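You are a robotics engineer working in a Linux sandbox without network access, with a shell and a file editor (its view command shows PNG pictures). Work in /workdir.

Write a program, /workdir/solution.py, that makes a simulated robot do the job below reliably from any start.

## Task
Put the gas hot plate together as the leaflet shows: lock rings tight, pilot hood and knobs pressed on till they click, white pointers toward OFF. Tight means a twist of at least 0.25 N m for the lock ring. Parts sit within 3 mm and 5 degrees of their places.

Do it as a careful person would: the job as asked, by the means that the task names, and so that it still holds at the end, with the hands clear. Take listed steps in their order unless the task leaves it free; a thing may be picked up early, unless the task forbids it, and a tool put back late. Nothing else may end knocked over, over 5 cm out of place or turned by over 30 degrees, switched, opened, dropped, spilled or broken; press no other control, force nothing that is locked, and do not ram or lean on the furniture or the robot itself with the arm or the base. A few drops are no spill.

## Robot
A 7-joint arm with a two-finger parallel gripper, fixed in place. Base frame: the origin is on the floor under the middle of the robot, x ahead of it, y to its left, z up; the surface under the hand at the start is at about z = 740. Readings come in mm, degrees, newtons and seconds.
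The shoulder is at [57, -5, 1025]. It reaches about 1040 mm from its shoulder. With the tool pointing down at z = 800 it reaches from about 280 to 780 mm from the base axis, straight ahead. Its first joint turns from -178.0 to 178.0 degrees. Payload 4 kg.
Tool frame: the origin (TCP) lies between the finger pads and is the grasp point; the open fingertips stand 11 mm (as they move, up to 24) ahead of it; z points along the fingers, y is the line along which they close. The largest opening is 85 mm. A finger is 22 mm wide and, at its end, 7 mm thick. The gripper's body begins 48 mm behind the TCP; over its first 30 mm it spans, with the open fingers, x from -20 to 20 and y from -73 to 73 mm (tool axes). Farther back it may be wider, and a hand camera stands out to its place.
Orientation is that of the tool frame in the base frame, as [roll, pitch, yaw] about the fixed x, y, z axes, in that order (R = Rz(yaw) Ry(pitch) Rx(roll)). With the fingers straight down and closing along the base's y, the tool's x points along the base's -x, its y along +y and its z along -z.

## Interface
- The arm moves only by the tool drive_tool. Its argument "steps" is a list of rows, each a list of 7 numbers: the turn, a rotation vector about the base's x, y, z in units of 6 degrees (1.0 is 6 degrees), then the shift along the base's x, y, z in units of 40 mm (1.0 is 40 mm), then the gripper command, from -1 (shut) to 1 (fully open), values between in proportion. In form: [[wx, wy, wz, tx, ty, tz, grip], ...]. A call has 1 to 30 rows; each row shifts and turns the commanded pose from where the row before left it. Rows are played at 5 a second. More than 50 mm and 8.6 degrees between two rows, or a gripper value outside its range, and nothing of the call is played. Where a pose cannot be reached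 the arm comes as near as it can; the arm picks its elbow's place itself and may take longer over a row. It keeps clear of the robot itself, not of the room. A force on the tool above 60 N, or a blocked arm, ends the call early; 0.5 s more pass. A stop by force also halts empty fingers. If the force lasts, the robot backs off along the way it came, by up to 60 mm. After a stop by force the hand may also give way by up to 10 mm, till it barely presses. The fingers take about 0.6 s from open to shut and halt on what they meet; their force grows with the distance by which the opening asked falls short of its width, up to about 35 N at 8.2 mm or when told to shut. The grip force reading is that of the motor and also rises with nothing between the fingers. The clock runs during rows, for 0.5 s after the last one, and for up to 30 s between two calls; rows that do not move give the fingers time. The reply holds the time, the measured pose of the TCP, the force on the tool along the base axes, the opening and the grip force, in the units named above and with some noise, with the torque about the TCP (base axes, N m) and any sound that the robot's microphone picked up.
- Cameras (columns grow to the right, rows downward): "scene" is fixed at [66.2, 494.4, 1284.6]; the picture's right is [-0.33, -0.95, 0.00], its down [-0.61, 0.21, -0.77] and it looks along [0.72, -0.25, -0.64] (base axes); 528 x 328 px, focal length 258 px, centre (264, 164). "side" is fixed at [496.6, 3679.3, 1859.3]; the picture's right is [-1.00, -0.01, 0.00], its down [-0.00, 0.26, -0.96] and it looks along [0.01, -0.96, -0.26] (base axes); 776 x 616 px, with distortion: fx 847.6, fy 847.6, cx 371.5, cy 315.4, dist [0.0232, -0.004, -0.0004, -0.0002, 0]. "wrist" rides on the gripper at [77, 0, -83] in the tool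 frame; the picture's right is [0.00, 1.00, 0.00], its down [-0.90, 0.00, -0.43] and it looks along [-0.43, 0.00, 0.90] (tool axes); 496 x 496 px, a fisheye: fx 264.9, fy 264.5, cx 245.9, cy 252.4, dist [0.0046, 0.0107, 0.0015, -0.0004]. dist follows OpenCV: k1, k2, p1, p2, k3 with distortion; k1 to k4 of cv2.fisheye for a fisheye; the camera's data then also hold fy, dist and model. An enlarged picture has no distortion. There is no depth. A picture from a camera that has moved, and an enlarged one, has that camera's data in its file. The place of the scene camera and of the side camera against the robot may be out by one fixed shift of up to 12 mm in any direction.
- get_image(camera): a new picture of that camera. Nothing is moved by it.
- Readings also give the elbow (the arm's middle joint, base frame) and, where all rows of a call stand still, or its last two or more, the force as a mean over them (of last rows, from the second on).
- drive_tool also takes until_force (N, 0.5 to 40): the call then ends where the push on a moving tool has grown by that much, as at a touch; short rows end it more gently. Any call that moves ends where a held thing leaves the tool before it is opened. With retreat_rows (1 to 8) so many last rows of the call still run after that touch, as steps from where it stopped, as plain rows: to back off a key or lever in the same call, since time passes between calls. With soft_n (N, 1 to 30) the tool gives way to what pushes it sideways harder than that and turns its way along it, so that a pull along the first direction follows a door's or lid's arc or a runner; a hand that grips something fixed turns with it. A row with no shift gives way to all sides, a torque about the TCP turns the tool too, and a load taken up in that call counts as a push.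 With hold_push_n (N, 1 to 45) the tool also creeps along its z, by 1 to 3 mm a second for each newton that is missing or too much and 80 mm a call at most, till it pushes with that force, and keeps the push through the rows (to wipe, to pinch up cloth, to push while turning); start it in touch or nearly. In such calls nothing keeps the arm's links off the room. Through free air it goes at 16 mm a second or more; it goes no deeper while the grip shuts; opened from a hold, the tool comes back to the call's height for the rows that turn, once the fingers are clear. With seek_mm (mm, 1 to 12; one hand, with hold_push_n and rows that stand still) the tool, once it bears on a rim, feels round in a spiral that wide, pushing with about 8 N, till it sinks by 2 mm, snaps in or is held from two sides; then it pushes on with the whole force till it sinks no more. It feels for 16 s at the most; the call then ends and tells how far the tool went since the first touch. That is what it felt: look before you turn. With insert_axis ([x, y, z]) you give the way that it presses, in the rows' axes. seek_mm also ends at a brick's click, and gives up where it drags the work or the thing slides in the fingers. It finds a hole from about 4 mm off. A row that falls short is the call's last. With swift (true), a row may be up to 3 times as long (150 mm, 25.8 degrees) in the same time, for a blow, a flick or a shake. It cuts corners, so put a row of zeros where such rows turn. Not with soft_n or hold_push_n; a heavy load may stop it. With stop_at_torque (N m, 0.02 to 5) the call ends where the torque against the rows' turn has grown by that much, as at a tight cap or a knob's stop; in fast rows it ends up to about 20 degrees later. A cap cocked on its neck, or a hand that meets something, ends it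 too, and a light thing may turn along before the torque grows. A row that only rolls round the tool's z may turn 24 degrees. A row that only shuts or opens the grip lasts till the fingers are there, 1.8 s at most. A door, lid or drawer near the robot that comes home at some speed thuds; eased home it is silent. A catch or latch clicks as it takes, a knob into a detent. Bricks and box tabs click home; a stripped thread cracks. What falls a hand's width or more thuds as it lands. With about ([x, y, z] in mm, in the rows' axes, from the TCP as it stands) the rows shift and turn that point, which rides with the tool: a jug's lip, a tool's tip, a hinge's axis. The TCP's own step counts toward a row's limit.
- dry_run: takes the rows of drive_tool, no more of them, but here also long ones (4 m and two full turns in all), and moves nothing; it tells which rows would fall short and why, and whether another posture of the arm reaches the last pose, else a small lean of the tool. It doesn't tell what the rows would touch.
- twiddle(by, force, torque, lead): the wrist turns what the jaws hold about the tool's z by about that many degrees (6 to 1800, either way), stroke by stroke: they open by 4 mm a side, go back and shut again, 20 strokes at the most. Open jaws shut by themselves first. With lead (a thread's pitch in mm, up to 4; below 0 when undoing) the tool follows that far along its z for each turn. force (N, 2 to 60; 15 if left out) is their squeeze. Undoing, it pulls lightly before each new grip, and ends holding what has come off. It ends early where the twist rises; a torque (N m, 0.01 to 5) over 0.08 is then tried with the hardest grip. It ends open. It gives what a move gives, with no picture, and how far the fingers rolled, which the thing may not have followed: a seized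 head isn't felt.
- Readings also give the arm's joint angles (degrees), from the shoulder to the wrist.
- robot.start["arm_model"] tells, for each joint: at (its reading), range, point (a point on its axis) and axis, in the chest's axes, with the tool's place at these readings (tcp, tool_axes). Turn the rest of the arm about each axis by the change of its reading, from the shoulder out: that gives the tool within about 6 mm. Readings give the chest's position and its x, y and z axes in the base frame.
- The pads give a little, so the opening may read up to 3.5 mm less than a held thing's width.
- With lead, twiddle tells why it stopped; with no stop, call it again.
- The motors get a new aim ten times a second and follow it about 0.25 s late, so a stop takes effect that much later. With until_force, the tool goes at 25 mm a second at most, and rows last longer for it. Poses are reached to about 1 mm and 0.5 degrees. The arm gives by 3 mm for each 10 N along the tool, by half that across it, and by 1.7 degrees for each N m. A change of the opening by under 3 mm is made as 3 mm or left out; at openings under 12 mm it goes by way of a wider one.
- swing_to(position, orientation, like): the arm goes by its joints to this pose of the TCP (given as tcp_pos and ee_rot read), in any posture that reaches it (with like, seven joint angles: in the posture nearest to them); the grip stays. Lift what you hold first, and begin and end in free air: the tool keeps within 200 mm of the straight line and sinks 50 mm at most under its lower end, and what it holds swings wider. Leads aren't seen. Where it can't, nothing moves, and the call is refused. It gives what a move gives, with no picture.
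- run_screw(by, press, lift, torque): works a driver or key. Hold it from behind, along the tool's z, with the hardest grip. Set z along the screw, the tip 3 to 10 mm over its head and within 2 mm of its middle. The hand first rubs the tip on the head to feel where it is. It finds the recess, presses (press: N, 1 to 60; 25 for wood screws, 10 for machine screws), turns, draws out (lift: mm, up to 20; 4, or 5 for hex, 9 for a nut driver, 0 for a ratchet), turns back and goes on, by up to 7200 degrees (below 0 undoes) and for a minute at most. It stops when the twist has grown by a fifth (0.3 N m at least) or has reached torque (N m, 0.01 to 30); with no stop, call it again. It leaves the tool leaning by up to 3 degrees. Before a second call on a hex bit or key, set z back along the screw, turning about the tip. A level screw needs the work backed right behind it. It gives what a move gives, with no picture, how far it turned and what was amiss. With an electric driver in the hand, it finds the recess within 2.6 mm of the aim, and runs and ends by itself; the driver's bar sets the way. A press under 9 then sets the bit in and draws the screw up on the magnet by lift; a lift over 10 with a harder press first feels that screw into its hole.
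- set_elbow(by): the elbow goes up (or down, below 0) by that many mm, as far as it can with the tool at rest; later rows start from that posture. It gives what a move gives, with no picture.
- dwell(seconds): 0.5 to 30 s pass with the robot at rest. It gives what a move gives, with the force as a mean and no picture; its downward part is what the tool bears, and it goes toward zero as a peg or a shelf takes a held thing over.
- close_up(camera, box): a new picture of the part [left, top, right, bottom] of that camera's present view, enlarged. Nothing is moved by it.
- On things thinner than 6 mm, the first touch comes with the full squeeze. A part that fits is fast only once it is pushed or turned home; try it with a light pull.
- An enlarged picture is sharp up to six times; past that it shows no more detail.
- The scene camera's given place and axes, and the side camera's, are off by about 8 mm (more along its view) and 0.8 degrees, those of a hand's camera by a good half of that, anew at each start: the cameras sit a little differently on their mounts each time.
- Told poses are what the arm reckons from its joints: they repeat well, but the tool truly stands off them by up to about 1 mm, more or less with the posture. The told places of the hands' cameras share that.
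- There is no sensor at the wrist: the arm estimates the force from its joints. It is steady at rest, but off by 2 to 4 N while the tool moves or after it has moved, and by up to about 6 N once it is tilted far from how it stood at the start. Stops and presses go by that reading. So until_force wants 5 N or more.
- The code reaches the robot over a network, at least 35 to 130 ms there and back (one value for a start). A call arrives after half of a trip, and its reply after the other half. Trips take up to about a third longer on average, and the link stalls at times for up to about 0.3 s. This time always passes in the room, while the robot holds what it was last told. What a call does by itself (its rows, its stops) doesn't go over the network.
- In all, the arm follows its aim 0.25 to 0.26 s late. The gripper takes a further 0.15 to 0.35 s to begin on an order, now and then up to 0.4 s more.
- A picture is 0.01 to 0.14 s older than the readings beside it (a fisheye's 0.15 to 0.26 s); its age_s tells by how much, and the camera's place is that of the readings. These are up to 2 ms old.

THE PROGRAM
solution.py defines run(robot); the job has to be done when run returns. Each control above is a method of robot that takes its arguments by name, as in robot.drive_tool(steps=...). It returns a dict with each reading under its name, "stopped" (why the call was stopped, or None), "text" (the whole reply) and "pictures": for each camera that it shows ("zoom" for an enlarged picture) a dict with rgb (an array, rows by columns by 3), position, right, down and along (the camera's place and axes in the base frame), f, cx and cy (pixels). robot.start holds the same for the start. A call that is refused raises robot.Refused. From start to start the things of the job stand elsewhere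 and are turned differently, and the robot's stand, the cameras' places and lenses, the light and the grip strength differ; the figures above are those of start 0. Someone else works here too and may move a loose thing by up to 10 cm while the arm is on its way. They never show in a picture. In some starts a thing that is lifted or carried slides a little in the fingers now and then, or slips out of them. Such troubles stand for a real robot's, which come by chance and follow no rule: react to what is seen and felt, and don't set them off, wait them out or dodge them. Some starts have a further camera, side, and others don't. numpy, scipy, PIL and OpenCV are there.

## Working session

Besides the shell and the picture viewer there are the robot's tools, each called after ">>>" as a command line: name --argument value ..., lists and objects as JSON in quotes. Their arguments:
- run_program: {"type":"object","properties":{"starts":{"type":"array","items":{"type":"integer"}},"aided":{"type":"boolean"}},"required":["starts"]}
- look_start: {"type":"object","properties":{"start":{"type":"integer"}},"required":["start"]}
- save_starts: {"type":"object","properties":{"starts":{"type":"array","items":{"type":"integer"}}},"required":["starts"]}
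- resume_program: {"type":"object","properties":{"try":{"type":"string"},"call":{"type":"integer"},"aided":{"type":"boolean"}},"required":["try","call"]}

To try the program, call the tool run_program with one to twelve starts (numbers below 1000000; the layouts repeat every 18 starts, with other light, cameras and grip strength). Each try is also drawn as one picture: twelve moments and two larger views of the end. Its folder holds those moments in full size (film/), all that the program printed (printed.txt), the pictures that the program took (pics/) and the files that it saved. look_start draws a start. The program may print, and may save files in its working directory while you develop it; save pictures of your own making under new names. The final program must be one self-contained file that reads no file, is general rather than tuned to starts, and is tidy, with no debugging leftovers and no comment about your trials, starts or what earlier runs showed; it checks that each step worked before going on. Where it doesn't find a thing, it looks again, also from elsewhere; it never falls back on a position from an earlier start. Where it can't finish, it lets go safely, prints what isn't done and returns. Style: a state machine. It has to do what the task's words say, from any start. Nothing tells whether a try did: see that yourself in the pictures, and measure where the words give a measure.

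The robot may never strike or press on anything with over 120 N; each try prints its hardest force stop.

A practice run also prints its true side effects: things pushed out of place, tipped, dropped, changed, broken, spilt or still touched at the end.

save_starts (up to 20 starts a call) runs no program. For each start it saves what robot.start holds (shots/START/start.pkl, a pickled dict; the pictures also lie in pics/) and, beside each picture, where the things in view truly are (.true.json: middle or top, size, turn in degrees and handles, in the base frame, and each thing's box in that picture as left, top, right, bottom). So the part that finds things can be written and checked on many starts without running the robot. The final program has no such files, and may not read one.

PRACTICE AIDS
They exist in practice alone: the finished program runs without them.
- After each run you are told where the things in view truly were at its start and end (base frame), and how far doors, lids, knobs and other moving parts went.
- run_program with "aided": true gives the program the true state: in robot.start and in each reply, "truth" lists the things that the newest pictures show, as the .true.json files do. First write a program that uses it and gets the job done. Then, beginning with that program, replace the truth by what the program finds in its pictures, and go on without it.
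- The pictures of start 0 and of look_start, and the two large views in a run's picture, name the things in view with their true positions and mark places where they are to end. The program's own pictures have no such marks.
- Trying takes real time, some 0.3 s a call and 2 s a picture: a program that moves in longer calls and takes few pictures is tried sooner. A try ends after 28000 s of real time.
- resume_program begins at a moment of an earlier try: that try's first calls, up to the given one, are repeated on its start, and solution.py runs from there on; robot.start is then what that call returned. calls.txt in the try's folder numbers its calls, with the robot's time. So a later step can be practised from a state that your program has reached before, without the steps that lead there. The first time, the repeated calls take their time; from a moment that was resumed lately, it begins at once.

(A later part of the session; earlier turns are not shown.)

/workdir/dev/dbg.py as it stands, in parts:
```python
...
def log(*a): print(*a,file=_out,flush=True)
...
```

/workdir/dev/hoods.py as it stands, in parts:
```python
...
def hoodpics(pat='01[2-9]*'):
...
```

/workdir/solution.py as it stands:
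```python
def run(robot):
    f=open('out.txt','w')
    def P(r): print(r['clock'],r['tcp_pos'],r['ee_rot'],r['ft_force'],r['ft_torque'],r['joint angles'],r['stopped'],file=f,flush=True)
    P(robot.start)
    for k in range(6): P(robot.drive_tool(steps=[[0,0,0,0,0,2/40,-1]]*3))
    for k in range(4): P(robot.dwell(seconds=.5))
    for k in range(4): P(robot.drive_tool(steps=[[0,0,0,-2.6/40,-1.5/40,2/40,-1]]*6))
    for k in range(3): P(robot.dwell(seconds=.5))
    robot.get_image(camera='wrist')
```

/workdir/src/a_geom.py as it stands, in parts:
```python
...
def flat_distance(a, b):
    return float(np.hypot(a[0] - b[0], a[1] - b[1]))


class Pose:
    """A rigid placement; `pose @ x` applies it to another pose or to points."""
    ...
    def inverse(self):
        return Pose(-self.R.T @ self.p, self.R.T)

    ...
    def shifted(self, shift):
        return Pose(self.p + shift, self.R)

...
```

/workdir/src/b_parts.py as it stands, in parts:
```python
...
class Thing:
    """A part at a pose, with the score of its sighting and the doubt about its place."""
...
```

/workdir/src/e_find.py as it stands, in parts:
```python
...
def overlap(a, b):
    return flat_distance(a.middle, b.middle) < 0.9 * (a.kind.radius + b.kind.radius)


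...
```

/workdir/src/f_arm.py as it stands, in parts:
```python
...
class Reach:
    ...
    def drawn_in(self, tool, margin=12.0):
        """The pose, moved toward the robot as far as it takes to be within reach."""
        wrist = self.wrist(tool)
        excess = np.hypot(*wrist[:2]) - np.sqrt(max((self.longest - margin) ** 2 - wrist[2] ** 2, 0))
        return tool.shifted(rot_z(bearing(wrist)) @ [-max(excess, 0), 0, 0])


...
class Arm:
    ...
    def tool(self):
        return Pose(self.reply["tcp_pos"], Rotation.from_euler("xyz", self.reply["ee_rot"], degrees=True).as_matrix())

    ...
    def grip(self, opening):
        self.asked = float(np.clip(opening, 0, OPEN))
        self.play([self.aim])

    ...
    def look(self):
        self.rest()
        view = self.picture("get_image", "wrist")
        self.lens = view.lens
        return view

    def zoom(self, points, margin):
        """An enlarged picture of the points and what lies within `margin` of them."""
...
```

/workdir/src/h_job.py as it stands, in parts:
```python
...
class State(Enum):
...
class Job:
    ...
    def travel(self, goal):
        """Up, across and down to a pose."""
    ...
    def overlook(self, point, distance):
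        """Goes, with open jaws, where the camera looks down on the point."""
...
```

```bash
cd /workdir; cat src/h_job.py
```

```text
# ---------------------------------------------------------------- the job

TABLE = 740.0                 # as the task tells it; the plate's top is then felt
HOVER = 45.0
TOUCH = 8.0                   # N
RING_PITCH = 1.5
MOST_TROUBLES = 24
PECKS = [rot_z(137.5 * count)[:, 0] * 0.55 * np.sqrt(count) for count in range(20)]


class State(Enum):
    FIND_PLATE = auto()
    CALIBRATE = auto()
    SURVEY = auto()
    CHOOSE = auto()
    LOCATE = auto()
    PICK = auto()
    SET_ASIDE = auto()
    SEAT = auto()
    PRESS = auto()
    TIGHTEN = auto()
    CHECK = auto()
    RECOVER = auto()
    FINISH = auto()
    DONE = auto()


class Job:
    """The state machine: each state is the method of its name, and returns the next state."""

    def __init__(self, robot):
        self.arm = Arm(robot)
        self.reach = self.arm.reach
        self.steps = leaflet_steps()
        self.rough_plate = self.scene = self.planner = None
        self.spots = []           # places where there is known to be table
        self.part = None          # the part that is being worked on
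        self.plan = None
        self.aside = False        # whether the plan only sets the part aside
        self.hold = None          # the part's pose in the tool frame, while it is held
        self.placed = False       # whether the part has been let go on its socket
        self.clicked = False
        self.troubles = 0

    def run(self):
        state = State.FIND_PLATE
        while state is not State.DONE:
            try:
                state = getattr(self, state.name.lower())()
            except Trouble as trouble:
                print(f"{state.name}: {trouble}")
                self.troubles += 1
                if state is State.FINISH:
                    break
                state = State.RECOVER if self.troubles < MOST_TROUBLES else State.FINISH
        print("Not done: " + ", ".join(step.kind.name for step in self.steps) if self.steps
              else "The hot plate is put together.")

    @property
    def step(self):
        return self.steps[0]

    # ------------------------------------------------------------ ways and looks

    def travel(self, goal):
        """Up, across and down to a pose."""
        arm = self.arm
        load = np.empty((0, 3)) if self.hold is None else self.hold @ self.part.kind.skin
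        way = self.planner.crossing(arm.polar, goal, max(arm.asked, arm.opening), load)
        if np.linalg.norm(way[0].p - arm.aim.p) > 1:
            arm.move(way[0])
        for pose in way[1:]:
            arm.arc(pose)
        if np.linalg.norm(goal.p - arm.aim.p) > 0.1:
            arm.move(goal)

    def rise(self, height=HOVER):
        self.arm.move(self.reach.drawn_in(self.arm.aim.shifted(height * UP), 4), 12)

    def overlook(self, point, distance):
        """Goes, with open jaws, where the camera looks down on the point."""
        azimuth = self.reach.azimuth(point)
        tools = [self.arm.aimed_at(point, distance, tool_axes(azimuth, lean) @ rot_z(roll))
                 for lean in range(10, 65, 5) for roll in (0, -40, 40)]
        _, best = self.planner.easiest(tools, OPEN)
        if best is None:
            raise Trouble("there is no pose to look from")
        self.arm.asked = OPEN
        self.travel(tools[best])

    def close_view(self, *things):
        return self.arm.zoom(np.vstack([thing.pose @ thing.kind.skin[::5] for thing in things]), 9)

    def held(self):
        return Thing(self.part.kind, self.arm.tool @ self.hold)

    def refit_hold(self, view):
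        """Measures how the part sits in the fingers; returns whether the picture shows it there."""
        kind, tool = self.part.kind, self.arm.tool
        spread = [3, 0.7, 2, 3 if kind.radius > 50 else 1, 4, 3 if kind.symmetry else 0.5]
        fit = fit_shape(view.behind(self.scene.fitted), kind, tool @ self.hold, spread, 3, tool.R, tool @ (18 * UP))
        if fit.support > 0.4:
            self.hold = tool.inverse() @ fit.pose
        return fit.support > 0.4

    def let_go(self):
        self.part.pose = self.held().pose
        self.hold = None
        self.arm.grip(self.plan.grip.width + SPARE)
        self.rise()

    # ------------------------------------------------------------ finding things

    def find_plate(self):
        start = self.reach.azimuth(self.arm.tool.p) / 2
        for radius, azimuth in product((500, 570), sorted(range(-90, 91, 30), key=lambda a: abs(a - start))):
            self.arm.swing(Pose(self.reach.point(azimuth, radius, TABLE + 290), tool_axes(azimuth, 15)))
            self.rough_plate = find_plate(self.arm.look(), TABLE + PLATE_HEIGHT)
            if self.rough_plate:
                return State.CALIBRATE
        print("The hot plate was not found.")
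        return State.FINISH

    def calibrate(self):
        """Measures the camera's mount and the plate's pose from several sides, and feels the plate's top."""
        arm, azimuth, views = self.arm, self.reach.azimuth(self.rough_plate.p), []
        for roll, lean, distance in (-120, 0, 215), (-60, 15, 240), (0, 0, 200), (60, 15, 240), (120, 0, 215):
            axes = tool_axes(azimuth, lean) @ rot_z(roll)
            arm.arc(self.reach.drawn_in(arm.aimed_at(self.rough_plate.p, distance, axes)))
            views.append(arm.look())
        _, plate = calibrate(views, self.rough_plate, arm.mount, 0.05)
        arm.asked = 20
        touch = Pose(plate.p + rot_z(azimuth) @ [-45, 0, tip_reach(arm.asked)], tool_axes(azimuth))
        arm.arc(self.reach.drawn_in(touch.shifted(60 * UP)))
        arm.move(touch.shifted(14 * UP))
        if not arm.feel(touch.shifted(-14 * UP), 2, 6):
            raise Trouble("the plate's top was not felt")
        plate.p[2] = arm.tool.p[2] - tip_reach(arm.opening)
        self.rise(60)
        arm.mount, plate = calibrate(views, plate, arm.mount, 1)
        plate = face_plate(views, plate)
        self.scene = Scene(plate, Palette(views, plate), self.reach.shoulder)
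        self.planner = Planner(self.scene, self.reach)
        return State.SURVEY

    def survey(self):
        """Looks over the table till all parts are known; further from elsewhere if the next one is not."""
        azimuth, scene = self.reach.azimuth(self.scene.plate.p), self.scene
        needed = Counter(step.kind for step in self.steps)
        self.arm.asked = OPEN
        for rounds in ([(520, 280, 15, range(-44, 45, 22)), (680, 320, 32, range(44, -45, -22))],
                       [(430, 260, 10, range(-75, 76, 30)), (620, 250, 22, range(77, -78, -22))],
                       [(370, 250, 0, range(-60, 61, 30)), (780, 330, 42, (66, 50, 34, -34, -50, -66))]):
            for radius, height, lean, offsets in rounds:
                for offset in offsets:
                    pose = Pose(self.reach.point(azimuth + offset, radius, scene.table + height),
                                tool_axes(azimuth + offset, lean))
                    if self.reach.allows(pose) and np.isfinite(self.planner.crowding(pose, OPEN)):
                        self.travel(pose)
                        scene.update(self.arm.look())
                    if not needed - Counter(thing.kind for thing in scene.loose if thing.score > 0.72):
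                        return State.CHOOSE
            if scene.of_kind(self.step.kind):
                return State.CHOOSE
        print(f"The {self.step.kind.name} was not found.")
        return State.FINISH

    def choose(self):
        self.placed = self.clicked = False
        if not self.steps:
            return State.FINISH
        self.spots += [thing.middle for thing in self.scene.loose if thing.score > 0.8
                       and all(flat_distance(thing.middle, spot) > 40 for spot in self.spots)]
        place = self.scene.plate @ self.step.place
        self.part = min(self.scene.of_kind(self.step.kind), default=None,
                        key=lambda thing: flat_distance(thing.middle, place) - 5000 * min(thing.score, 0.75))
        return State.LOCATE if self.part else State.SURVEY

    def locate(self):
        """Looks at the part and its neighbours from close by, and plans how to take it."""
        scene, expected = self.scene, self.part
        self.overlook(expected.middle, 260 if expected.kind.radius > 50 else 215)
        scene.update(self.arm.look())
        self.part = next((thing for thing in scene.of_kind(expected.kind)
                          if flat_distance(thing.middle, expected.middle) < 45), None)
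        if self.part is None:
            return State.CHOOSE
        view = self.close_view(self.part).behind([scene.body])
        fit = examine(view, self.part, scene.table)
        if fit.support < 0.4:
            scene.loose.remove(self.part)
            raise Trouble(f"what looked like a {expected.kind.name} is none")
        self.part.pose, self.part.doubt = fit.pose, 0.0
        self.plan = self.planner.fitting(self.part, self.step)
        self.aside = self.plan.grip is None
        if self.aside:
            spots = [(a + b) / 2 for a, b in combinations_with_replacement(self.spots, 2)]
            self.plan = self.planner.detour(self.part, self.step, spots)
        if self.plan.grip is None:
            print(f"The {self.part.kind.name} lies where the hand cannot take it.")
            return State.FINISH
        return State.PICK

    # ------------------------------------------------------------ moving a part

    def confirm(self, reach):
        """Checks that the part still lies where it was seen, and measures it anew."""
        fit = refit(self.close_view(self.part).behind([self.scene.body]), self.part, reach)
        if fit.support < 0.4 or flat_distance(fit.pose.p, self.part.pose.p) > 1.5 * reach:
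            raise Trouble(f"the {self.part.kind.name} is not where it was")
        self.part.pose = fit.pose

    def pick(self):
        arm, part, plan = self.arm, self.part, self.plan
        self.travel(self.reach.drawn_in((part.pose @ plan.hold.inverse()).shifted((HOVER + 15) * UP)))
        self.confirm(3)
        grasp = part.pose @ plan.hold.inverse()
        arm.grip(plan.grip.width + SPARE)
        arm.move(grasp.shifted(30 * UP))
        if arm.feel(grasp, 4, TOUCH):
            self.planner.failed.append(grasp)
            raise Trouble("the fingers met something")
        self.confirm(2)
        arm.grip(0)
        if not -4.5 < arm.opening - plan.grip.width < 3.5:
            raise Trouble(f"the jaws closed to {arm.opening:.0f} mm")
        self.hold = plan.hold
        self.scene.loose.remove(part)
        self.rise()
        if not self.refit_hold(self.close_view(self.held())):
            self.planner.failed.append(grasp)
            raise Trouble(f"the {part.kind.name} does not sit well in the fingers")
        return State.SET_ASIDE if self.aside else State.SEAT

    def set_aside(self):
        arm = self.arm
        tool = self.plan.target @ self.hold.inverse()
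        self.travel(self.reach.drawn_in(tool.shifted(HOVER * UP)))
        arm.move(tool.shifted(12 * UP))
        arm.feel(tool.shifted(-1.5 * UP), 2, 5)
        self.let_go()
        self.scene.loose.append(self.part)
        return State.LOCATE

    def align(self):
        """From above the socket, measures both it and the held part; returns the part's pose when seated."""
        arm, step, target = self.arm, self.step, self.plan.target
        socket = Thing(step.socket, self.scene.plate @ Pose(step.place))
        points = socket.pose @ step.socket.skin

        def hidden(tool):
            part = tool @ self.hold
            return (crossed(step.kind.solids, part.local(points), self.hold.local(arm.mount.p))
                    | hand_hides(tool.local(points), arm.mount.p, arm.opening)).sum()

        hovers = [self.reach.drawn_in((target @ self.hold.inverse()).shifted(shift), 4)
                  for shift in grid((0, -14, 14), (0, -14, 14), step.entry + 26)]
        self.travel(min(hovers, key=hidden))
        view = self.close_view(self.held(), socket)
        if not self.refit_hold(view):
            raise Trouble(f"the {step.kind.name} has shifted in the fingers")
        fit = refit(view.behind([self.held()]), socket, 1.5, 0)
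        return target.shifted((fit.pose.p - socket.pose.p) * [1, 1, 0]) if fit.support > 0.4 else target

    def seat(self):
        """Lowers the part onto its socket; where it bears on a rim, tries again a little to the side."""
        arm, step = self.arm, self.step
        for count, offset in enumerate(PECKS):
            if count % 5 == 0:
                target = self.align()
            tool = (target @ self.hold.inverse()).shifted(offset)
            arm.settle(tool.shifted((step.entry + 3.5) * UP))
            arm.feel(tool.shifted(-3 * UP), 2, TOUCH)
            if self.held().pose.p[2] - target.p[2] < step.slack:
                break
            arm.move(arm.aim.shifted((tool.p[2] + step.entry + 3 - arm.aim.p[2]) * UP), 8)
        else:
            raise Trouble(f"the {step.kind.name} does not go onto its place")
        if step.clicks:
            self.clicked = self.push(26)
        self.let_go()
        self.placed = True
        return self.fastening()

    # ------------------------------------------------------------ making a part fast

    def fastening(self):
        if self.step.clicks and not self.clicked:
            return State.PRESS
        return State.TIGHTEN if self.step.kind is RING else State.CHECK

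    def push(self, force):
        """Pushes straight down from a light touch; returns whether something clicked."""
        arm = self.arm
        arm.heard, level = "", arm.aim.p[2]
        while "snap" not in arm.heard and arm.reply["ft_force"][2] < force and level - arm.aim.p[2] < force / 2:
            arm.play([arm.aim.shifted(-depth * UP) for depth in (0.7, 1.4)])
        arm.play([Pose([*arm.aim.p[:2], arm.tool.p[2]], arm.aim.R)])
        return "snap" in arm.heard

    def upright(self, point, opening, leans):
        """The easiest pose with the fingertips at the point."""
        azimuth = self.reach.azimuth(point)
        tools = [Pose(point, tool_axes(azimuth, lean) @ rot_z(roll)) @ Pose(-tip_reach(opening) * UP)
                 for lean in leans for roll in (0, -45, 45, -90, 90)]
        _, best = self.planner.easiest(tools, opening)
        if best is None:
            raise Trouble("the fitted part is out of reach")
        return tools[best]

    def press(self):
        """Presses on the part's top with shut fingers."""
        arm, top = self.arm, self.part.kind.skin[:, 2].max()
        tool = self.upright(self.plan.target @ (top * UP), 0, range(0, 25, 4))
        arm.asked = 0
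        self.travel(self.reach.drawn_in(tool.shifted(30 * UP), 4))
        arm.settle(tool.shifted(12 * UP))
        if not arm.feel(tool.shifted(-4 * UP), 2, TOUCH):
            raise Trouble(f"the {self.part.kind.name} is not on its place")
        self.clicked = self.push(38)
        self.rise()
        return State.CHECK

    def tighten(self):
        """Screws the ring down with the hand on the post's axis, till the twist rises."""
        arm, target = self.arm, self.plan.target
        tips = np.array([*target.p[:2], max(self.part.pose.p[2] + 1.5, target.p[2] + 2.5)])
        azimuth, opening = self.reach.azimuth(tips), 2 * RING.radius + SPARE
        tools = (Pose(tips, tool_axes(azimuth, lean)) @ Pose(-tip_reach(2 * RING.radius) * UP) for lean in range(9))
        tool = next((tool for tool in tools if self.reach.allows(tool, 2)), None)
        if tool is None:
            raise Trouble("the post is out of reach")
        arm.asked = opening
        self.travel(self.reach.drawn_in(tool.shifted(35 * UP), 4))
        arm.settle(self.reach.drawn_in(tool.shifted(16 * UP), 0))
        if arm.feel(arm.aim.shifted(tool.p - arm.tool.p), 3, TOUCH):
            raise Trouble("the fingers met something")
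        arm.heard = ""
        for _ in range(5):
            if not arm.call("twiddle", by=720, force=15, torque=0.45, lead=RING_PITCH) is None:
                break
        arm.aim, arm.asked = arm.tool, arm.opening
        tight = "rose to the torque" in arm.heard
        self.rise()
        if not tight:
            raise Trouble("the ring did not come tight")
        return State.CHECK

    def check(self):
        """Looks whether the part sits on its place."""
        step, target = self.step, self.plan.target
        self.overlook(target @ step.kind.middle, 260 if step.kind.radius > 50 else 190)
        view = self.close_view(Thing(step.kind, target)).behind(self.scene.fitted)
        fit = fit_shape(view, replace(step.kind, colour="grey"), target, [1.5, 1.5, 3, 3, 3, 4 if step.kind.symmetry else 0], 3)
        self.scene.fitted.append(Thing(step.kind, target))
        self.steps.pop(0)
        return State.CHOOSE

    # ------------------------------------------------------------ after a trouble, and the end

    def recover(self):
        arm = self.arm
        if self.scene is None:
            self.rise(60)
            return State.FIND_PLATE
        if self.hold is not None:
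            self.part.pose = Pose([*self.held().middle[:2], self.scene.table])
            self.scene.loose.append(self.part)
            self.hold = None
        arm.grip(arm.opening + SPARE)
        self.rise()
        return self.fastening() if self.placed else State.CHOOSE

    def finish(self):
        """Leaves the hand high and drawn back."""
        if self.scene:
            azimuth = self.reach.azimuth(self.scene.plate.p)
            self.travel(Pose(self.reach.point(azimuth, 420, self.scene.table + 280), tool_axes(azimuth)))
        return State.DONE


def run(robot):
    Job(robot).run()
```

```bash
cd /workdir; cat src/d_plate.py dev/dbg.py dev/build.sh dev/summ.py dev/core.py dev/hoods.py dev/show.py dev/ed.py; ls; ls tries 2>/dev/null | tail -20; nproc
```

```text
# ---------------------------------------------------------------- the plate and the camera's mount

def plan_view(view, centre, half, step):
    """The picture as seen from above on the level of `centre`, and each pixel's place."""
    ticks = np.arange(-half, half + step / 2, step)
    points = centre + np.stack([*np.meshgrid(ticks, ticks), np.zeros((len(ticks),) * 2)], -1)
    return view.sample(view.project(points)), points


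def dark_spots(view, centre, half, step):
    """Centres of the round dark spots that are as large as the plate's holes."""
    image, points = plan_view(view, centre, half, step)
    grey = image.mean(2)
    size = int(16 / step) | 1
    ground = cv2.morphologyEx(grey, cv2.MORPH_CLOSE, cv2.getStructuringElement(cv2.MORPH_ELLIPSE, (size, size)))
    darkest = cv2.erode(grey, np.ones((size, size), np.uint8))
    mask = (grey < (ground + darkest) / 2) & (darkest < 0.62 * ground) & (ground > 55)
    count, labels, stats, _ = cv2.connectedComponentsWithStats(mask.astype(np.uint8))
    spots = []
    for index in range(1, count):
        wide, high, area = stats[index, 2] * step, stats[index, 3] * step, stats[index, 4] * step ** 2
        slack = 1.5 + step
        if max(abs(wide - 2 * HOLE_RADIUS), abs(high - 2 * HOLE_RADIUS)) <= slack and area > 0.68 * wide * high:
            spots.append(points[labels == index].mean(0))
    return np.array(spots).reshape(-1, 3)


def find_plate(view, height):
    """The plate's pose from the pattern of its holes, or None."""
    ahead = view.on_plane(view.lens.centre - [0, 60], height)
    spots = dark_spots(view, ahead, 380, 1.0)
    best, best_count = None, 5
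    for a, b in combinations(spots, 2):
        for i, j in combinations(range(len(HOLES)), 2):
            length = np.linalg.norm(HOLES[j] - HOLES[i])
            if length > 100 and abs(np.linalg.norm(b - a) / length - 1) < 0.06:
                turn = rot_z(bearing(b - a) - bearing(HOLES[j] - HOLES[i]))
                pose = Pose((a + b) / 2 - turn @ (HOLES[i] + HOLES[j]) / 2, turn)
                gaps = np.linalg.norm((pose @ HOLES)[:, None] - spots, axis=2).min(1)
                count = np.sum(1 - gaps[gaps < 9] / 72)
                if count > best_count:
                    best, best_count = pose, count
    return best


def hole_sightings(view, plate, slack):
    """Pairs of a hole (plate frame) and the pixel at which it shows."""
    sightings = []
    for hole in HOLES[view.sees(plate @ HOLES, HOLE_RADIUS)]:
        spots = dark_spots(view, plate @ hole, slack + 10, 0.25)
        if len(spots) == 1 and flat_distance(spots[0], plate @ hole) < slack:
            sightings.append((hole, view.project(spots[0])))
    return sightings


def plate_moved(plate, change):
    return Pose(plate.p + change[:3], rot_z(change[3]) @ plate.R)


def calibrate(views, plate, mount, trust):
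    """Refines the camera's mount and the plate's pose; `trust` weighs the height that is given for it."""
    def mount_moved(change):
        return Pose(mount.p + change[:3], rotation(change[3:]) @ mount.R)

    x, sightings, misses = np.zeros(10), [], np.ones(1)
    for slack in (18, 5):
        for view in views:
            view.camera = view.tool @ mount_moved(x[:6])
        sightings = [(view, *seen) for view in views
                     for seen in hole_sightings(view, plate_moved(plate, x[6:]), slack)]
        if len(sightings) < 20:
            raise Trouble("too few of the plate's holes show")

        def residuals(values):
            new_mount, new_plate = mount_moved(values[:6]), plate_moved(plate, values[6:])
            return np.concatenate([view.lens.project((view.tool @ new_mount).local(new_plate @ hole)) - pixel
                                   for view, hole, pixel in sightings] + [np.full(8, trust * values[8])])

        result = least_squares(residuals, x, loss="soft_l1", f_scale=0.5)
        x, misses = result.x, result.fun
    if np.median(np.abs(misses)) > 0.8:
        raise Trouble("the pictures of the plate do not agree")
    for view in views:
        view.camera = view.tool @ mount_moved(x[:6])
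    return mount_moved(x[:6]), plate_moved(plate, x[6:])


def face_plate(views, plate):
    """Of the two poses that fit the holes, the one whose outline the pictures bear out."""
    def support(pose):
        fits = [fit_shape(view, PLATE_TOP, pose, np.zeros(6), 1.0) for view in views]
        return sum(fit.support * fit.count for fit in fits) / max(1, sum(fit.count for fit in fits))

    return max((plate, plate @ Pose(R=rot_z(180))), key=support)




# ---- development hooks
import pickle, time, traceback
_out=open('out.txt','w'); _log=[]; _tag=['']; _truth={}; _job=[None]
np.set_printoptions(precision=2,suppress=True,linewidth=200)
def log(*a): print(*a,file=_out,flush=True)
_SKIP=('clock','tcp_pos','ee_rot','ft_force','ft_torque','width','gripper_force','joint angles','elbow','chest position','chest axes',"joints allow a turn about the tool's z of",'mean force')
_call=Arm.call; _n=[0]; _calls=open('trace.txt','w')
def _dcall(self,control,**a):
    r=_call(self,control,**a); l=self.reply; _n[0]+=1
    opt={k:v for k,v in a.items() if k not in('steps','camera','position','orientation','like','seconds')}
    extra=[x.split('; the commanded')[0] for x in l['text'].split('\n') if x.split(':')[0] not in _SKIP and 'times; it has' not in x]
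    self.line_=' '.join(str(v) for v in (f'#{_n[0]}',control,len(a.get('steps',[])) or '',opt or '',l.get('clock'),l.get('tcp_pos'),l.get('ee_rot'),'F',l.get('ft_force'),'T',l.get('ft_torque'),'w',l.get('width'),l.get('gripper_force'),*extra))
    print(self.line_,'q',l.get('joint angles'),file=_calls,flush=True)
    if control=='twiddle' or any('changed by as much' not in x for x in extra): log('     ',f'#{_n[0]}',control,l.get('tcp_pos'),'F',l.get('ft_force'),'w',l.get('width'),*extra)
    return r
Arm.call=_dcall
def _dpicture(self,control,name,**a):
    l=getattr(self.robot,control)(camera='wrist',**a); _n[0]+=1
    print(f'#{_n[0]} {control} pic {len(_log)}',_tag[0],file=_calls,flush=True)
    c=dict(l['pictures'][name]); c['jpg']=cv2.imencode('.png',c.pop('rgb'))[1]; _truth['now']=l.get('truth'); j=_job[0]
    st=None
    if j is not None and j.scene is not None:
        T=lambda ts:[(t.kind.name,t.pose.p,t.pose.R,t.score) for t in ts]
        st=dict(plate=(j.scene.plate.p,j.scene.plate.R),loose=T(j.scene.loose),fitted=T(j.scene.fitted),part=T([j.part])[0] if j.part else None,hold=(j.hold.p,j.hold.R) if j.hold is not None else None,left=len(j.steps),
                target=(j.plan.target.p,j.plan.target.R) if j.plan and j.plan.grip else None,pal=dict(j.scene.palette.__dict__))
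    with open('log.pkl','ab') as f: pickle.dump(dict(n=_n[0],i=len(_log),tag=_tag[0],cam=c,p=self.tool.p,R=self.tool.R,w=self.opening,mount=(self.mount.p,self.mount.R),truth=l.get('truth'),st=st),f)
    _log.append(_n[0])
    return View(l['pictures'][name],self.tool,self.opening,self.mount)
Arm.picture=_dpicture
def P_(p): return f'{p.p} yaw {p.yaw:.1f} tilt {p.tilt:.1f}'
def _D(reach,tool): p=reach.polar(tool); return f'({p[3]:.0f},{p[4]:.0f},{p[5]:.0f})'
def _wrap_state(name):
    f=getattr(Job,name)
    def g(self):
        _job[0]=self; _tag[0]=name+' '+(self.step.kind.name.split()[-1] if self.steps else '')
        if name!='choose': log(f'{name.upper()} {self.step.kind.name if self.steps else ""} #{_n[0]} t={self.arm.reply.get("clock")}')
        try: r=f(self)
        except Trouble as t: log('   TROUBLE',t,'|',self.arm.line_ if hasattr(self.arm,'line_') else ''); raise
        except Exception: log(traceback.format_exc()); raise
        if name=='calibrate': log('   plate',P_(self.scene.plate),'mount',self.arm.mount.p-NOMINAL_MOUNT.p,turn_vector(self.arm.mount.R@NOMINAL_MOUNT.R.T))
        if name=='survey': log('   loose',[(t.kind.name.split()[-1],round(t.score,2)) for t in self.scene.loose])
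        if r is State.PICK: p=self.plan; log('   plan','ASIDE'*self.aside,f'{p.cost:.1f} w{p.grip.width}',_D(self.reach,self.part.pose@p.hold.inverse()),_D(self.reach,p.target@p.hold.inverse()))
        return r
    setattr(Job,name,g)
for _s in State:
    if _s is not State.DONE: _wrap_state(_s.name.lower())
def _true(kind,pose):
    ts=[t for t in _truth.get('now') or [] if t['name']==kind.name]
    if not ts: return ''
    m=pose@kind.middle; t=min(ts,key=lambda t:np.linalg.norm(m-t['centre']))
    return f"err {np.round(m-t['centre'],1)} true yaw {t['yaw']} tilt {t['tilt']} foot {t['foot_top_z'][0]}"
_fit=fit_shape; _quiet=[0]
def fit_shape(view,kind,guess,*a,**k):
    f=_fit(view,kind,guess,*a,**k)
    if not _quiet[0] and kind is not PLATE_TOP: log(f'   pic {len(_log)-1} {kind.name.split()[-1]} s{f.support:.2f} n{f.count} d',f.pose@kind.middle-guess@kind.middle,'turn',np.round(turn_vector(f.pose.R@guess.R.T),1),f'tilt {f.pose.tilt:.1f}',_true(kind,f.pose))
    return f
_examine=examine
def examine(view,thing,*a):
    _quiet[0]=1
    try: f=_examine(view,thing,*a)
    finally: _quiet[0]=0
    k=f.pose; log(f'   pic {len(_log)-1} examine s{f.support:.2f} n{f.count} d',(k@thing.kind.middle-thing.middle)[:2],f'yaw {bearing(-k.R[:,2]) if k.tilt>45 else k.yaw:.1f}',_true(thing.kind,k))
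    return f
_feel=Arm.feel
def _dfeel(self,goal,*a):
    r=_feel(self,goal,*a); j=_job[0]
    if _tag[0][:4]!='pick' or r: log('   feel',r,'left',self.tool.p-goal.p,'F',self.reply['ft_force'],('above seat %.1f'%(j.held().pose.p[2]-j.plan.target.p[2])) if j.hold is not None else '')
    return r
Arm.feel=_dfeel
#!/bin/bash
cd /workdir; cat src/[a-z]_*.py > solution.py; for f in "$@"; do cat dev/$f >> solution.py; done; python3 -m py_compile solution.py
python3 dev/undef.py
import sys,glob,re
for d in sorted(glob.glob('/workdir/runs/'+sys.argv[1]+'*')):
    L=open(d+'/out.txt').read().split('\n'); print('==',d.split('/')[-1],[l for l in L if l.startswith('FINISH')][-1:] )
    st=''; pecks=[]; n=0
    for l in L:
        if re.match('[A-Z]',l):
            if st.startswith('SEAT'): pecks.append(st.split('#')[0].split()[-1][:2]+str(n))
            st=l; n=0
            if l.startswith(('PRESS','SET_ASIDE','Traceback')) or (l.startswith('SURVEY') and 'hood' not in l): print('  ',l)
        elif 'feel' in l: n+=1
        elif 'TROUBLE' in l: print('  ',st.split(' t=')[0],'|',l.split('|')[0].split('; the comm')[0][11:130])
        elif 'heard' in l and 'snap' not in l: print('  ',st.split(' t=')[0],l.strip()[:130])
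        elif 'pic' in l:
            m=re.search(r' s(\d\.\d+)',l); e=re.search(r'err \[(.*?)\]',l)
            if float(m.group(1))<float(sys.argv[2] if len(sys.argv)>2 else .45) or (e and max(abs(float(x)) for x in e.group(1).split())>2.6): print('  ',st.split(' ')[0],re.sub(r'\s+',' ',l)[:150])
        elif 'Error' in l: print(l)
    print('   pecks',' '.join(pecks))
import glob,pickle
for _f in sorted(glob.glob('/workdir/src/[a-h]_*.py')): exec(compile(open(_f).read(),_f,'exec'))
np.set_printoptions(precision=2,suppress=True,linewidth=160)
from sheet import sheet
def draw(view,kind,pose,im=None,col=(0,255,0)):
    im=np.clip(view.rgb,0,255).astype(np.uint8) if im is None else im
    p,t=visible_edges(view,kind,pose)
    for u in view.project(pose@p): cv2.circle(im,(int(round(u[0])),int(round(u[1]))),0,col,-1)
    return im

def load(run):
    L=[]
    import os
    d=run if os.path.isdir(run) else glob.glob(f'/workdir/runs/{run}*')[0]
    with open(d+'/log.pkl','rb') as f:
        while True:
            try: l=pickle.load(f)
            except EOFError: break
            L.append(l)
    return L
def view_of(l):
    c=dict(l['cam']); c['rgb']=cv2.imdecode(c['jpg'],1)
    return View(c,Pose(l['p'],l['R']),l['w'],Pose(*l['mount']))
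def show(run,idx,cols=4,size=400):
    L=load(run); ims=[]
    for i in idx:
        if i>=len(L): break
        im=cv2.imdecode(L[i]['cam']['jpg'],1).copy(); cv2.putText(im,f"{L[i]['i']} {L[i]['tag']}",(5,22),0,.7,(0,255,0),2); ims.append(im)
    sheet(ims,'/tmp/s.png',cols,size)
KN={k.name:k for k in PARTS}
import sys; sys.path.insert(0,'/workdir/dev')
from core import *
def hoodpics(pat='01[2-9]*'):
    out=[]
    for d in sorted(glob.glob('/workdir/runs/'+pat)):
        n=0
        for l in load(d):
            if l['tag'] in('locate hood','pick hood') and l['cam'].get('model')!='fisheye' and l['st']['hold'] is None:
                t=[t for t in l['truth'] or [] if t['name']=='pilot hood']
                if t and (t[0]['tilt']>45 or (n:=n+1)<2): out.append((d.split('_')[-1][5:],l,t[0]))
    return out
if __name__=='__main__':
    ims=[]
    for s,l,t in hoodpics():
        if l['tag']=='locate hood':
            im=cv2.imdecode(l['cam']['jpg'],1).copy(); cv2.putText(im,f"{s}:{l['i']}",(5,40),0,1.4,(0,255,0),3); ims.append(im)
    sheet(ims,'/tmp/s.png',6,250)
import sys; sys.path.insert(0,'/workdir/dev')
from core import *
show(sys.argv[1],eval(sys.argv[2]),*[int(a) for a in sys.argv[3:]])
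def sub(f,*pairs):
    p='/workdir/'+(f if '/' in f else 'src/'+f); s=open(p).read()
    for a,b in zip(pairs[::2],pairs[1::2]):
        if s.count(a)!=1: print('!!! MATCHES',s.count(a),f,a[:70])
        s=s.replace(a,b)
    open(p,'w').write(s)
def cut(f,start,end,new):
    p='/workdir/'+(f if '/' in f else 'src/'+f); s=open(p).read(); a=s.index(start); b=s.index(end,a+1) if end else len(s)
    open(p,'w').write(s[:a]+new+s[b:])
__pycache__
dev
pics
runs
shots
solution.py
src
start0
2
```

```bash
cd /workdir; dev/build.sh; ls runs; python3 dev/hoods.py; python3 - <<'E'
import sys; sys.path.insert(0,'/workdir/dev')
from hoods import *
for s,l,t in hoodpics(): print(s,l['i'],l['tag'],{k:t[k] for k in ('centre','yaw','tilt')})
print(t)
E
```

```text
001_start0
003_start0
004_start0
005_start0
005_start1
005_start10
005_start4
006_start1
007_start1
008_start1
010_start10
010_start13
010_start15
010_start16
010_start2
010_start5
010_start8
010_start9
011_start19
012_start1
013_start18
013_start20
013_start22
013_start24
013_start27
013_start31
014_start27Traceback (most recent call last):
  File "/workdir/dev/hoods.py", line 14, in <module>
    for s,l,t in hoodpics():
                 ~~~~~~~~^^
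  File "/workdir/dev/hoods.py", line 7, in hoodpics
    for l in load(d):
             ~~~~^^^
  File "/workdir/dev/core.py", line 15, in load
    with open(d+'/log.pkl','rb') as f:
         ~~~~^^^^^^^^^^^^^^^^^^^
FileNotFoundError: [Errno 2] No such file or directory: '/workdir/runs/014_start27/log.pkl'
Traceback (most recent call last):
  File "<stdin>", line 3, in <module>
  File "/workdir/dev/hoods.py", line 7, in hoodpics
    for l in load(d):
             ~~~~^^^
  File "/workdir/dev/core.py", line 15, in load
    with open(d+'/log.pkl','rb') as f:
         ~~~~^^^^^^^^^^^^^^^^^^^
FileNotFoundError: [Errno 2] No such file or directory: '/workdir/runs/014_start27/log.pkl'
```

View /tmp/s.png

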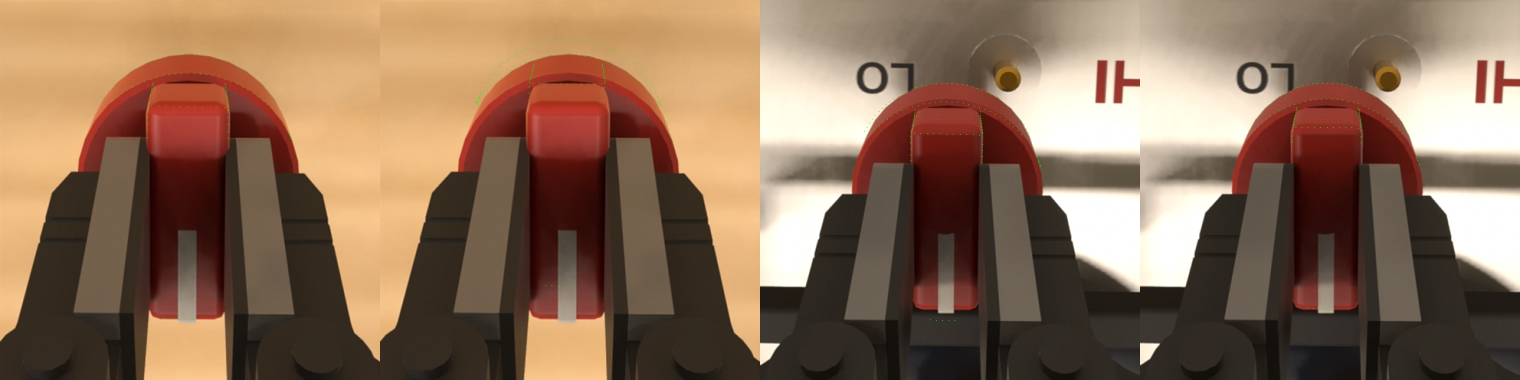

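```bash
cd /workdir; sed -i "s#for d in sorted(glob.glob('/workdir/runs/'+pat)):#for d in sorted(glob.glob('/workdir/runs/'+pat+'/log.pkl')):\n        d=d[:-8]#" dev/hoods.py; python3 dev/hoods.py; python3 - <<'E'
import sys; sys.path.insert(0,'/workdir/dev')
from hoods import *
for s,l,t in hoodpics(): print(s,l['i'],l['tag'],t['centre'],t['yaw'],t['tilt'])
print(t)
E
```

```text
1 17 locate hood [400.0, -71.0, 749.0] 96.0 90
1 18 pick hood [400.0, -71.0, 749.0] 96.0 90
1 19 pick hood [400.0, -71.0, 749.0] 96.0 90
18 17 locate hood [745.0, 307.0, 749.0] 167.0 90
18 18 pick hood [745.0, 307.0, 749.0] 167.0 90
18 19 pick hood [745.0, 307.0, 749.0] 167.0 90
18 22 locate hood [648.0, -435.0, 749.0] 102.0 88
18 23 pick hood [648.0, -435.0, 749.0] 102.0 88
18 24 pick hood [648.0, -435.0, 749.0] 102.0 88
18 28 locate hood [692.0, -418.0, 749.0] -171.0 90
18 29 pick hood [692.0, -418.0, 749.0] -171.0 90
18 30 pick hood [692.0, -418.0, 749.0] -171.0 90
18 33 locate hood [603.0, -420.0, 749.0] -141.0 90
18 34 pick hood [603.0, -420.0, 749.0] -141.0 90
18 35 pick hood [603.0, -420.0, 749.0] -141.0 90
18 38 locate hood [606.0, -424.0, 751.0] -86.0 0
20 17 locate hood [559.0, 58.0, 749.0] -115.0 90
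20 18 pick hood [559.0, 58.0, 749.0] -115.0 90
20 19 pick hood [559.0, 58.0, 749.0] -115.0 90
20 22 locate hood [650.0, 243.0, 749.0] 65.0 90
20 23 pick hood [650.0, 243.0, 749.0] 65.0 90
20 24 pick hood [650.0, 243.0, 749.0] 65.0 90
22 17 locate hood [474.0, -193.0, 749.0] 52.0 90
22 18 pick hood [474.0, -193.0, 749.0] 52.0 90
22 19 pick hood [474.0, -193.0, 749.0] 52.0 90
24 18 locate hood [484.0, -38.0, 749.0] -3.0 90
24 19 pick hood [484.0, -38.0, 749.0] -3.0 90
24 21 locate hood [484.0, -38.0, 749.0] -3.0 90
24 22 pick hood [484.0, -38.0, 749.0] -3.0 90
24 23 pick hood [484.0, -38.0, 749.0] -3.0 90
24 26 locate hood [511.0, -20.0, 749.0] 117.0 90
24 27 pick hood [511.0, -20.0, 749.0] 117.0 90
24 28 pick hood [511.0, -20.0, 749.0] 117.0 90
27 17 locate hood [713.0, -111.0, 749.0] -2.0 90
27 18 pick hood [713.0, -111.0, 749.0] -2.0 90
27 20 locate hood [713.0, -111.0, 749.0] -2.0 90
27 21 pick hood [713.0, -111.0, 749.0] -2.0 90
27 23 locate hood [713.0, -111.0, 749.0] -2.0 90
27 24 pick hood [713.0, -111.0, 749.0] -2.0 90
27 25 pick hood [713.0, -111.0, 749.0] -2.0 90
27 28 locate hood [527.0, 384.0, 749.0] 175.0 90
27 29 pick hood [527.0, 384.0, 749.0] 175.0 90
27 30 pick hood [527.0, 384.0, 749.0] 175.0 90
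31 17 locate hood [277.0, 287.0, 749.0] -115.0 90
31 18 pick hood [277.0, 287.0, 749.0] -115.0 90
31 19 pick hood [277.0, 287.0, 749.0] -115.0 90
{'name': 'pilot hood', 'centre': [277.0, 287.0, 749.0], 'size': [18.0, 18.0, 22.0], 'yaw': -115.0, 'tilt': 90, 'foot_top_z': [740.0, 758.0]}
```

View /tmp/s.png

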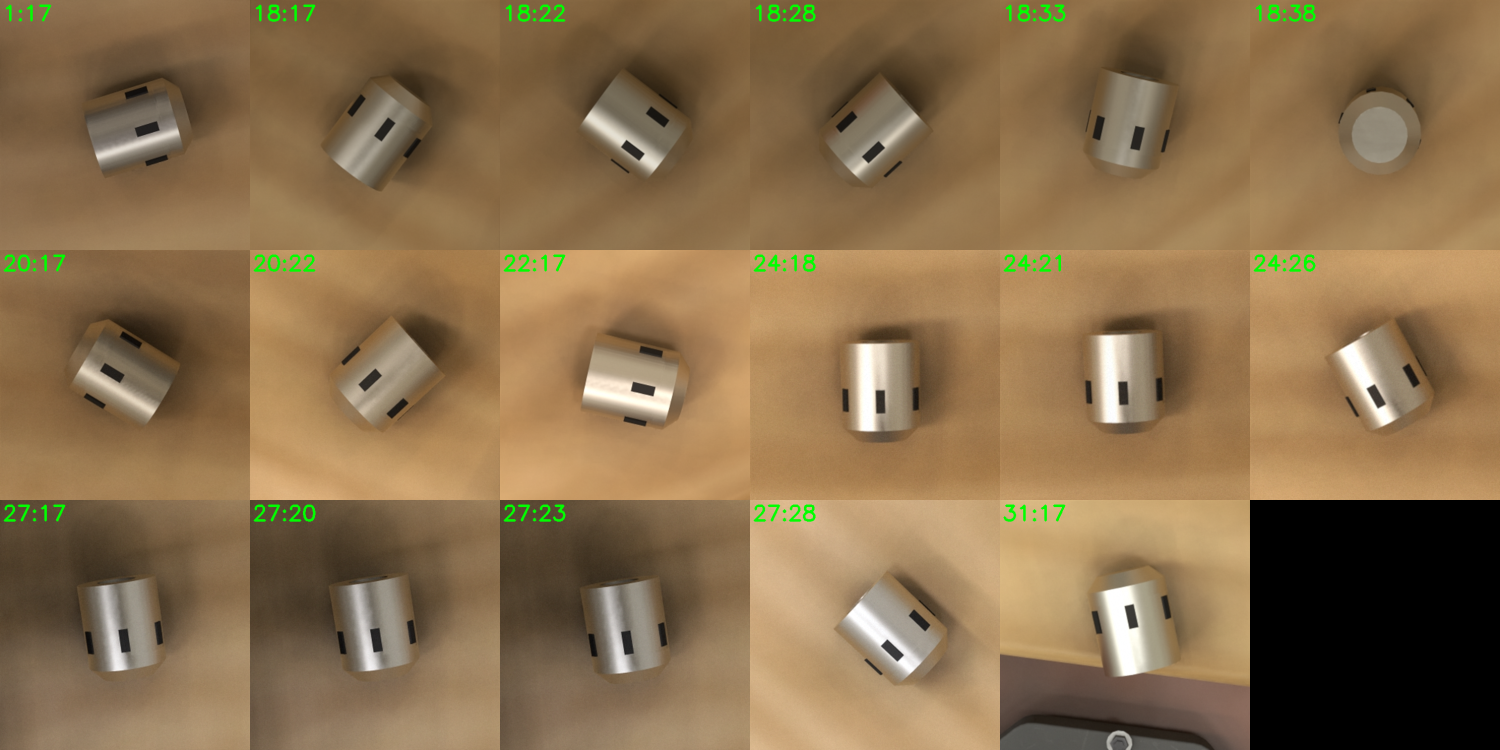

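```bash
cd /workdir; python3 dev/summ.py 013 0.3 | cut -c1-170 | awk 'NR<75'
```

```text
== 013_start18 ['FINISH pilot hood #385 t=535.2']
   SET_ASIDE pilot hood #72 t=115.8
   SEAT pilot hood #97 | stopped in row 6: the held thing left the tool
   SET_ASIDE pilot hood #122 t=188.7
   PICK  pic 36 hood s0.00 n0 d [0. 0. 0.] turn [0. 0. 0.] tilt 89.9 err [-2. 3.6 42.3] true yaw -86.0 tilt 0 foot 740.0
   PICK pilot hood #134 | the pilot hood does not sit well in the fingers 
   LOCATE  pic 38 examine s0.24 n235 d [-0.96 2.08] yaw 91.8 err [-0.2 2.5 -2.2] true yaw -86.0 tilt 0 foot 740.0
   LOCATE pilot hood #149 | what looked like a pilot hood is none 
   LOCATE  pic 41 examine s0.22 n233 d [0.41 2.12] yaw 88.7 err [-0.2 2.7 -2.2] true yaw -86.0 tilt 0 foot 740.0
   LOCATE pilot hood #160 | what looked like a pilot hood is none 
   LOCATE  pic 44 examine s0.22 n233 d [-0.69 2.33] yaw 88.5 err [-0.4 2.7 -2.2] true yaw -86.0 tilt 0 foot 740.0
   LOCATE pilot hood #171 | what looked like a pilot hood is none 
   LOCATE  pic 47 examine s0.23 n233 d [0.19 1.98] yaw 88.5 err [-0.6 2.7 -2.2] true yaw -86.0 tilt 0 foot 740.0
   LOCATE pilot hood #182 | what looked like a pilot hood is none 
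   LOCATE  pic 50 examine s0.21 n233 d [-0.95 2.01] yaw 88.3 err [-0.6 2.9 -2.2] true yaw -86.0 tilt 0 foot 740.0
   LOCATE pilot hood #193 | what looked like a pilot hood is none 
   LOCATE  pic 53 examine s0.20 n233 d [-0.73 1.57] yaw 87.9 err [-0.5 2.6 -2.2] true yaw -86.0 tilt 0 foot 740.0
   LOCATE pilot hood #204 | what looked like a pilot hood is none 
   LOCATE  pic 56 examine s0.22 n233 d [-0.47 1. ] yaw 88.7 err [-0.6 2.7 -2.2] true yaw -86.0 tilt 0 foot 740.0
   LOCATE pilot hood #215 | what looked like a pilot hood is none 
   LOCATE  pic 59 examine s0.21 n233 d [-2.52 -1.08] yaw -177.4 err [-2. 0.8 -2.2] true yaw -86.0 tilt 0 foot 740.0
   LOCATE pilot hood #226 | what looked like a pilot hood is none 
   LOCATE  pic 62 examine s0.23 n233 d [-0.26 1.31] yaw 90.4 err [-0.3 3.1 -2.2] true yaw -86.0 tilt 0 foot 740.0
   LOCATE pilot hood #237 | what looked like a pilot hood is none 
   LOCATE  pic 65 examine s0.21 n233 d [-1.34 1.84] yaw 88.4 err [-0.5 2.7 -2.2] true yaw -86.0 tilt 0 foot 740.0
   LOCATE pilot hood #248 | what looked like a pilot hood is none 
   LOCATE  pic 68 examine s0.21 n233 d [-1.79 0.06] yaw -178.7 err [-2. 0.8 -2.2] true yaw -86.0 tilt 0 foot 740.0
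   LOCATE pilot hood #259 | what looked like a pilot hood is none 
   LOCATE  pic 71 examine s0.21 n266 d [1.22 1.41] yaw -117.7 err [ 2.5 1.8 -2.2] true yaw -86.0 tilt 0 foot 740.0
   LOCATE pilot hood #270 | what looked like a pilot hood is none 
   LOCATE  pic 74 examine s0.22 n233 d [-0.65 2.56] yaw 88.8 err [-0.3 2.7 -2.2] true yaw -86.0 tilt 0 foot 740.0
   LOCATE pilot hood #281 | what looked like a pilot hood is none 
   LOCATE  pic 77 examine s0.22 n233 d [-2.62 0.44] yaw -177.9 err [-2. 0.9 -2.2] true yaw -86.0 tilt 0 foot 740.0
   LOCATE pilot hood #292 | what looked like a pilot hood is none 
   LOCATE  pic 80 examine s0.21 n233 d [-0.62 1.26] yaw 88.5 err [-0.5 3. -2.2] true yaw -86.0 tilt 0 foot 740.0
   LOCATE pilot hood #303 | what looked like a pilot hood is none 
   LOCATE  pic 83 examine s0.22 n233 d [-0.97 2.4 ] yaw 88.4 err [-0.5 2.6 -2.2] true yaw -86.0 tilt 0 foot 740.0
   LOCATE pilot hood #314 | what looked like a pilot hood is none 
   LOCATE  pic 86 examine s0.22 n233 d [0.04 2.12] yaw 88.5 err [-0.4 2.6 -2.2] true yaw -86.0 tilt 0 foot 740.0
   LOCATE pilot hood #325 | what looked like a pilot hood is none 
   LOCATE  pic 89 examine s0.21 n267 d [-0.38 1.74] yaw -117.9 err [ 0.7 2.7 -2.2] true yaw -86.0 tilt 0 foot 740.0
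   LOCATE pilot hood #336 | what looked like a pilot hood is none 
   LOCATE  pic 92 examine s0.22 n233 d [0.42 2.41] yaw 89.9 err [-0.4 2.7 -2.2] true yaw -86.0 tilt 0 foot 740.0
   LOCATE pilot hood #347 | what looked like a pilot hood is none 
   LOCATE  pic 95 examine s0.23 n233 d [-1.75 0.03] yaw -177.7 err [-1.9 0.9 -2.2] true yaw -86.0 tilt 0 foot 740.0
   LOCATE pilot hood #358 | what looked like a pilot hood is none 
   LOCATE  pic 98 examine s0.24 n266 d [0.23 2.5 ] yaw -121.1 err [ 0.7 2.8 -2.2] true yaw -86.0 tilt 0 foot 740.0
   LOCATE pilot hood #369 | what looked like a pilot hood is none 
   LOCATE  pic 101 examine s0.21 n266 d [0.68 1.26] yaw -117.3 err [ 0.6 3.1 -2.2] true yaw -86.0 tilt 0 foot 740.0
   LOCATE pilot hood #380 | what looked like a pilot hood is none 
   pecks ho0
== 013_start20 ['FINISH  #587 t=978.0']
   SET_ASIDE pilot hood #72 t=115.9
   PICK  pic 45 ring s0.01 n267 d [ 0.17 -0.22 -0. ] turn [0. 0. 0.] tilt 0.0 err [ -3.5 -78.2 0.3] true yaw 68.0 tilt 0 foot 740.0
   PICK lock ring #189 | the lock ring is not where it was 
   SET_ASIDE gas knob #539 t=913.4
   pecks ho1 bo1 bo1 ri1 ri1 he1 he1 ca1 ca1 gr1 gr1 kn1 kn1
== 013_start22 ['FINISH  #625 t=1050.6']
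   SEAT  pic 21 pin s0.21 n169 d [-0.32 -0.13 -0. ] turn [-0. -0. 0.] tilt 0.0 
   PICK  pic 33 bowl s0.01 n223 d [0.23 0.11 0. ] turn [-0. -0. -0.] tilt 0.0 err [-64.6 26.1 0.2] true yaw -85.0 tilt 0 foot 740.0
   PICK drip bowl #134 | the drip bowl is not where it was 
   SURVEY pan grate #416 t=781.1
   PRESS gas knob #492 t=886.0
   SEAT gas knob #536 #537 drive_tool [489.6, 434.1, 916.9] F [1.4, 2.6, -1.0] w 0.0 heard: thud stopped in row 6: the held thing left the tool
   SEAT gas knob #536 | stopped in row 6: the held thing left the tool
   SEAT gas knob #557 #559 drive_tool [556.1, 397.4, 918.2] F [-0.5, 0.7, 0.1] w 0.0 heard: thud stopped in row 5: the held thing left the tool
   SEAT gas knob #557 | stopped in row 5: the held thing left the tool
   SEAT  pic 122 knob s0.71 n136 d [ 0.93 0.12 -0.2 ] turn [ 0.1 -2. -0.6] tilt 2.1 err [1.1 0.6 4.7] true yaw 86.0 tilt 1 foot 843.0
   PRESS gas knob #602 t=1024.7
   pecks ho2 bo1 bo2 ri1 ri1 he1 he1 ca1 ca1 gr1 gr1 kn1 kn0 kn0 kn1
== 013_start24 ['FINISH  #685 t=1157.3']
   LOCATE  pic 18 examine s0.57 n204 d [-1.73 -6.75] yaw -93.8 err [ 0.6 -6. -0.2] true yaw -3.0 tilt 90 foot 740.0
   PICK  pic 19 hood s0.31 n266 d [-0.8 0.43 -0. ] turn [-0. 0. -0.7] tilt 90.0 err [-0.2 -5.6 -0.2] true yaw -3.0 tilt 90 foot 740.0
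   PICK pilot hood #62 | the pilot hood is not where it was 
```

```bash
cd /workdir; cat > dev/dropexp.py <<'E'

# ---- experiment: let every part go on its way and record how it lands
def _dropstate(self):
    arm=self.arm; robot=arm.robot; kind=self.part.kind
    rng=np.random.default_rng(int(abs(arm.tool.p[0]*1000+arm.tool.p[1]*10)))
    goal=self.reach.drawn_in((self.plan.target@self.hold.inverse()).shifted(45*UP))
    left=[rng.uniform(0.1,0.75)*(np.linalg.norm(goal.p-arm.aim.p)+60)]; where=[None]; opened=(self.plan.grip.width+8)/42.5-1
    class R:
        Refused=robot.Refused
        def __getattr__(s,n): return getattr(robot,n)
        def drive_tool(s,steps,**k):
            p=arm.tool.p.copy()
            for i,r in enumerate(steps):
                p=p+40*np.array(r[3:6]); left[0]-=40*np.linalg.norm(r[3:6])
                if left[0]<0:
                    r[6]=opened
                    if where[0] is None: where[0]=p.copy()
            return robot.drive_tool(steps=steps,**k)
    arm.robot=R()
    try: self.travel(goal)
    except Trouble as t: log('   trouble',t)
    arm.robot=robot; self.hold=None; arm.grip(OPEN)
    w=where[0] if where[0] is not None else arm.tool.p
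    _tag[0]='drop '+kind.name
    self.overlook(np.array([*w[:2],760]),290); arm.look()
    ts=[t for t in _truth['now'] if t['name']==kind.name]
    if ts:
        t=min(ts,key=lambda t:flat_distance(t['centre'],w))
        print('DROP',kind.name,'from',np.round(w),'moved',round(flat_distance(t['centre'],w)),'tilt',t['tilt'],'foot',t['foot_top_z'][0])
        c=np.array(t['centre'])
        self.overlook(c,260 if kind.radius>50 else 215); arm.look(); arm.zoom(c[None],kind.extent+9)
        self.scene.fitted.append(Thing(kind,Pose(c-kind.middle)))
    else: print('DROP',kind.name,'from',np.round(w),'not seen')
    self.steps.pop(0)
    return State.CHOOSE
Job.seat=Job.set_aside=_dropstate
_ch=Job.choose
def _choose(self):
    self.scene.loose=[t for t in self.scene.loose if not any(overlap(t,f) for f in self.scene.fitted[5:])]
    return _ch(self)
Job.choose=_choose
MOST_TROUBLES=8
E
dev/build.sh dbg.py dropexp.py
```

```text
(no output)
```

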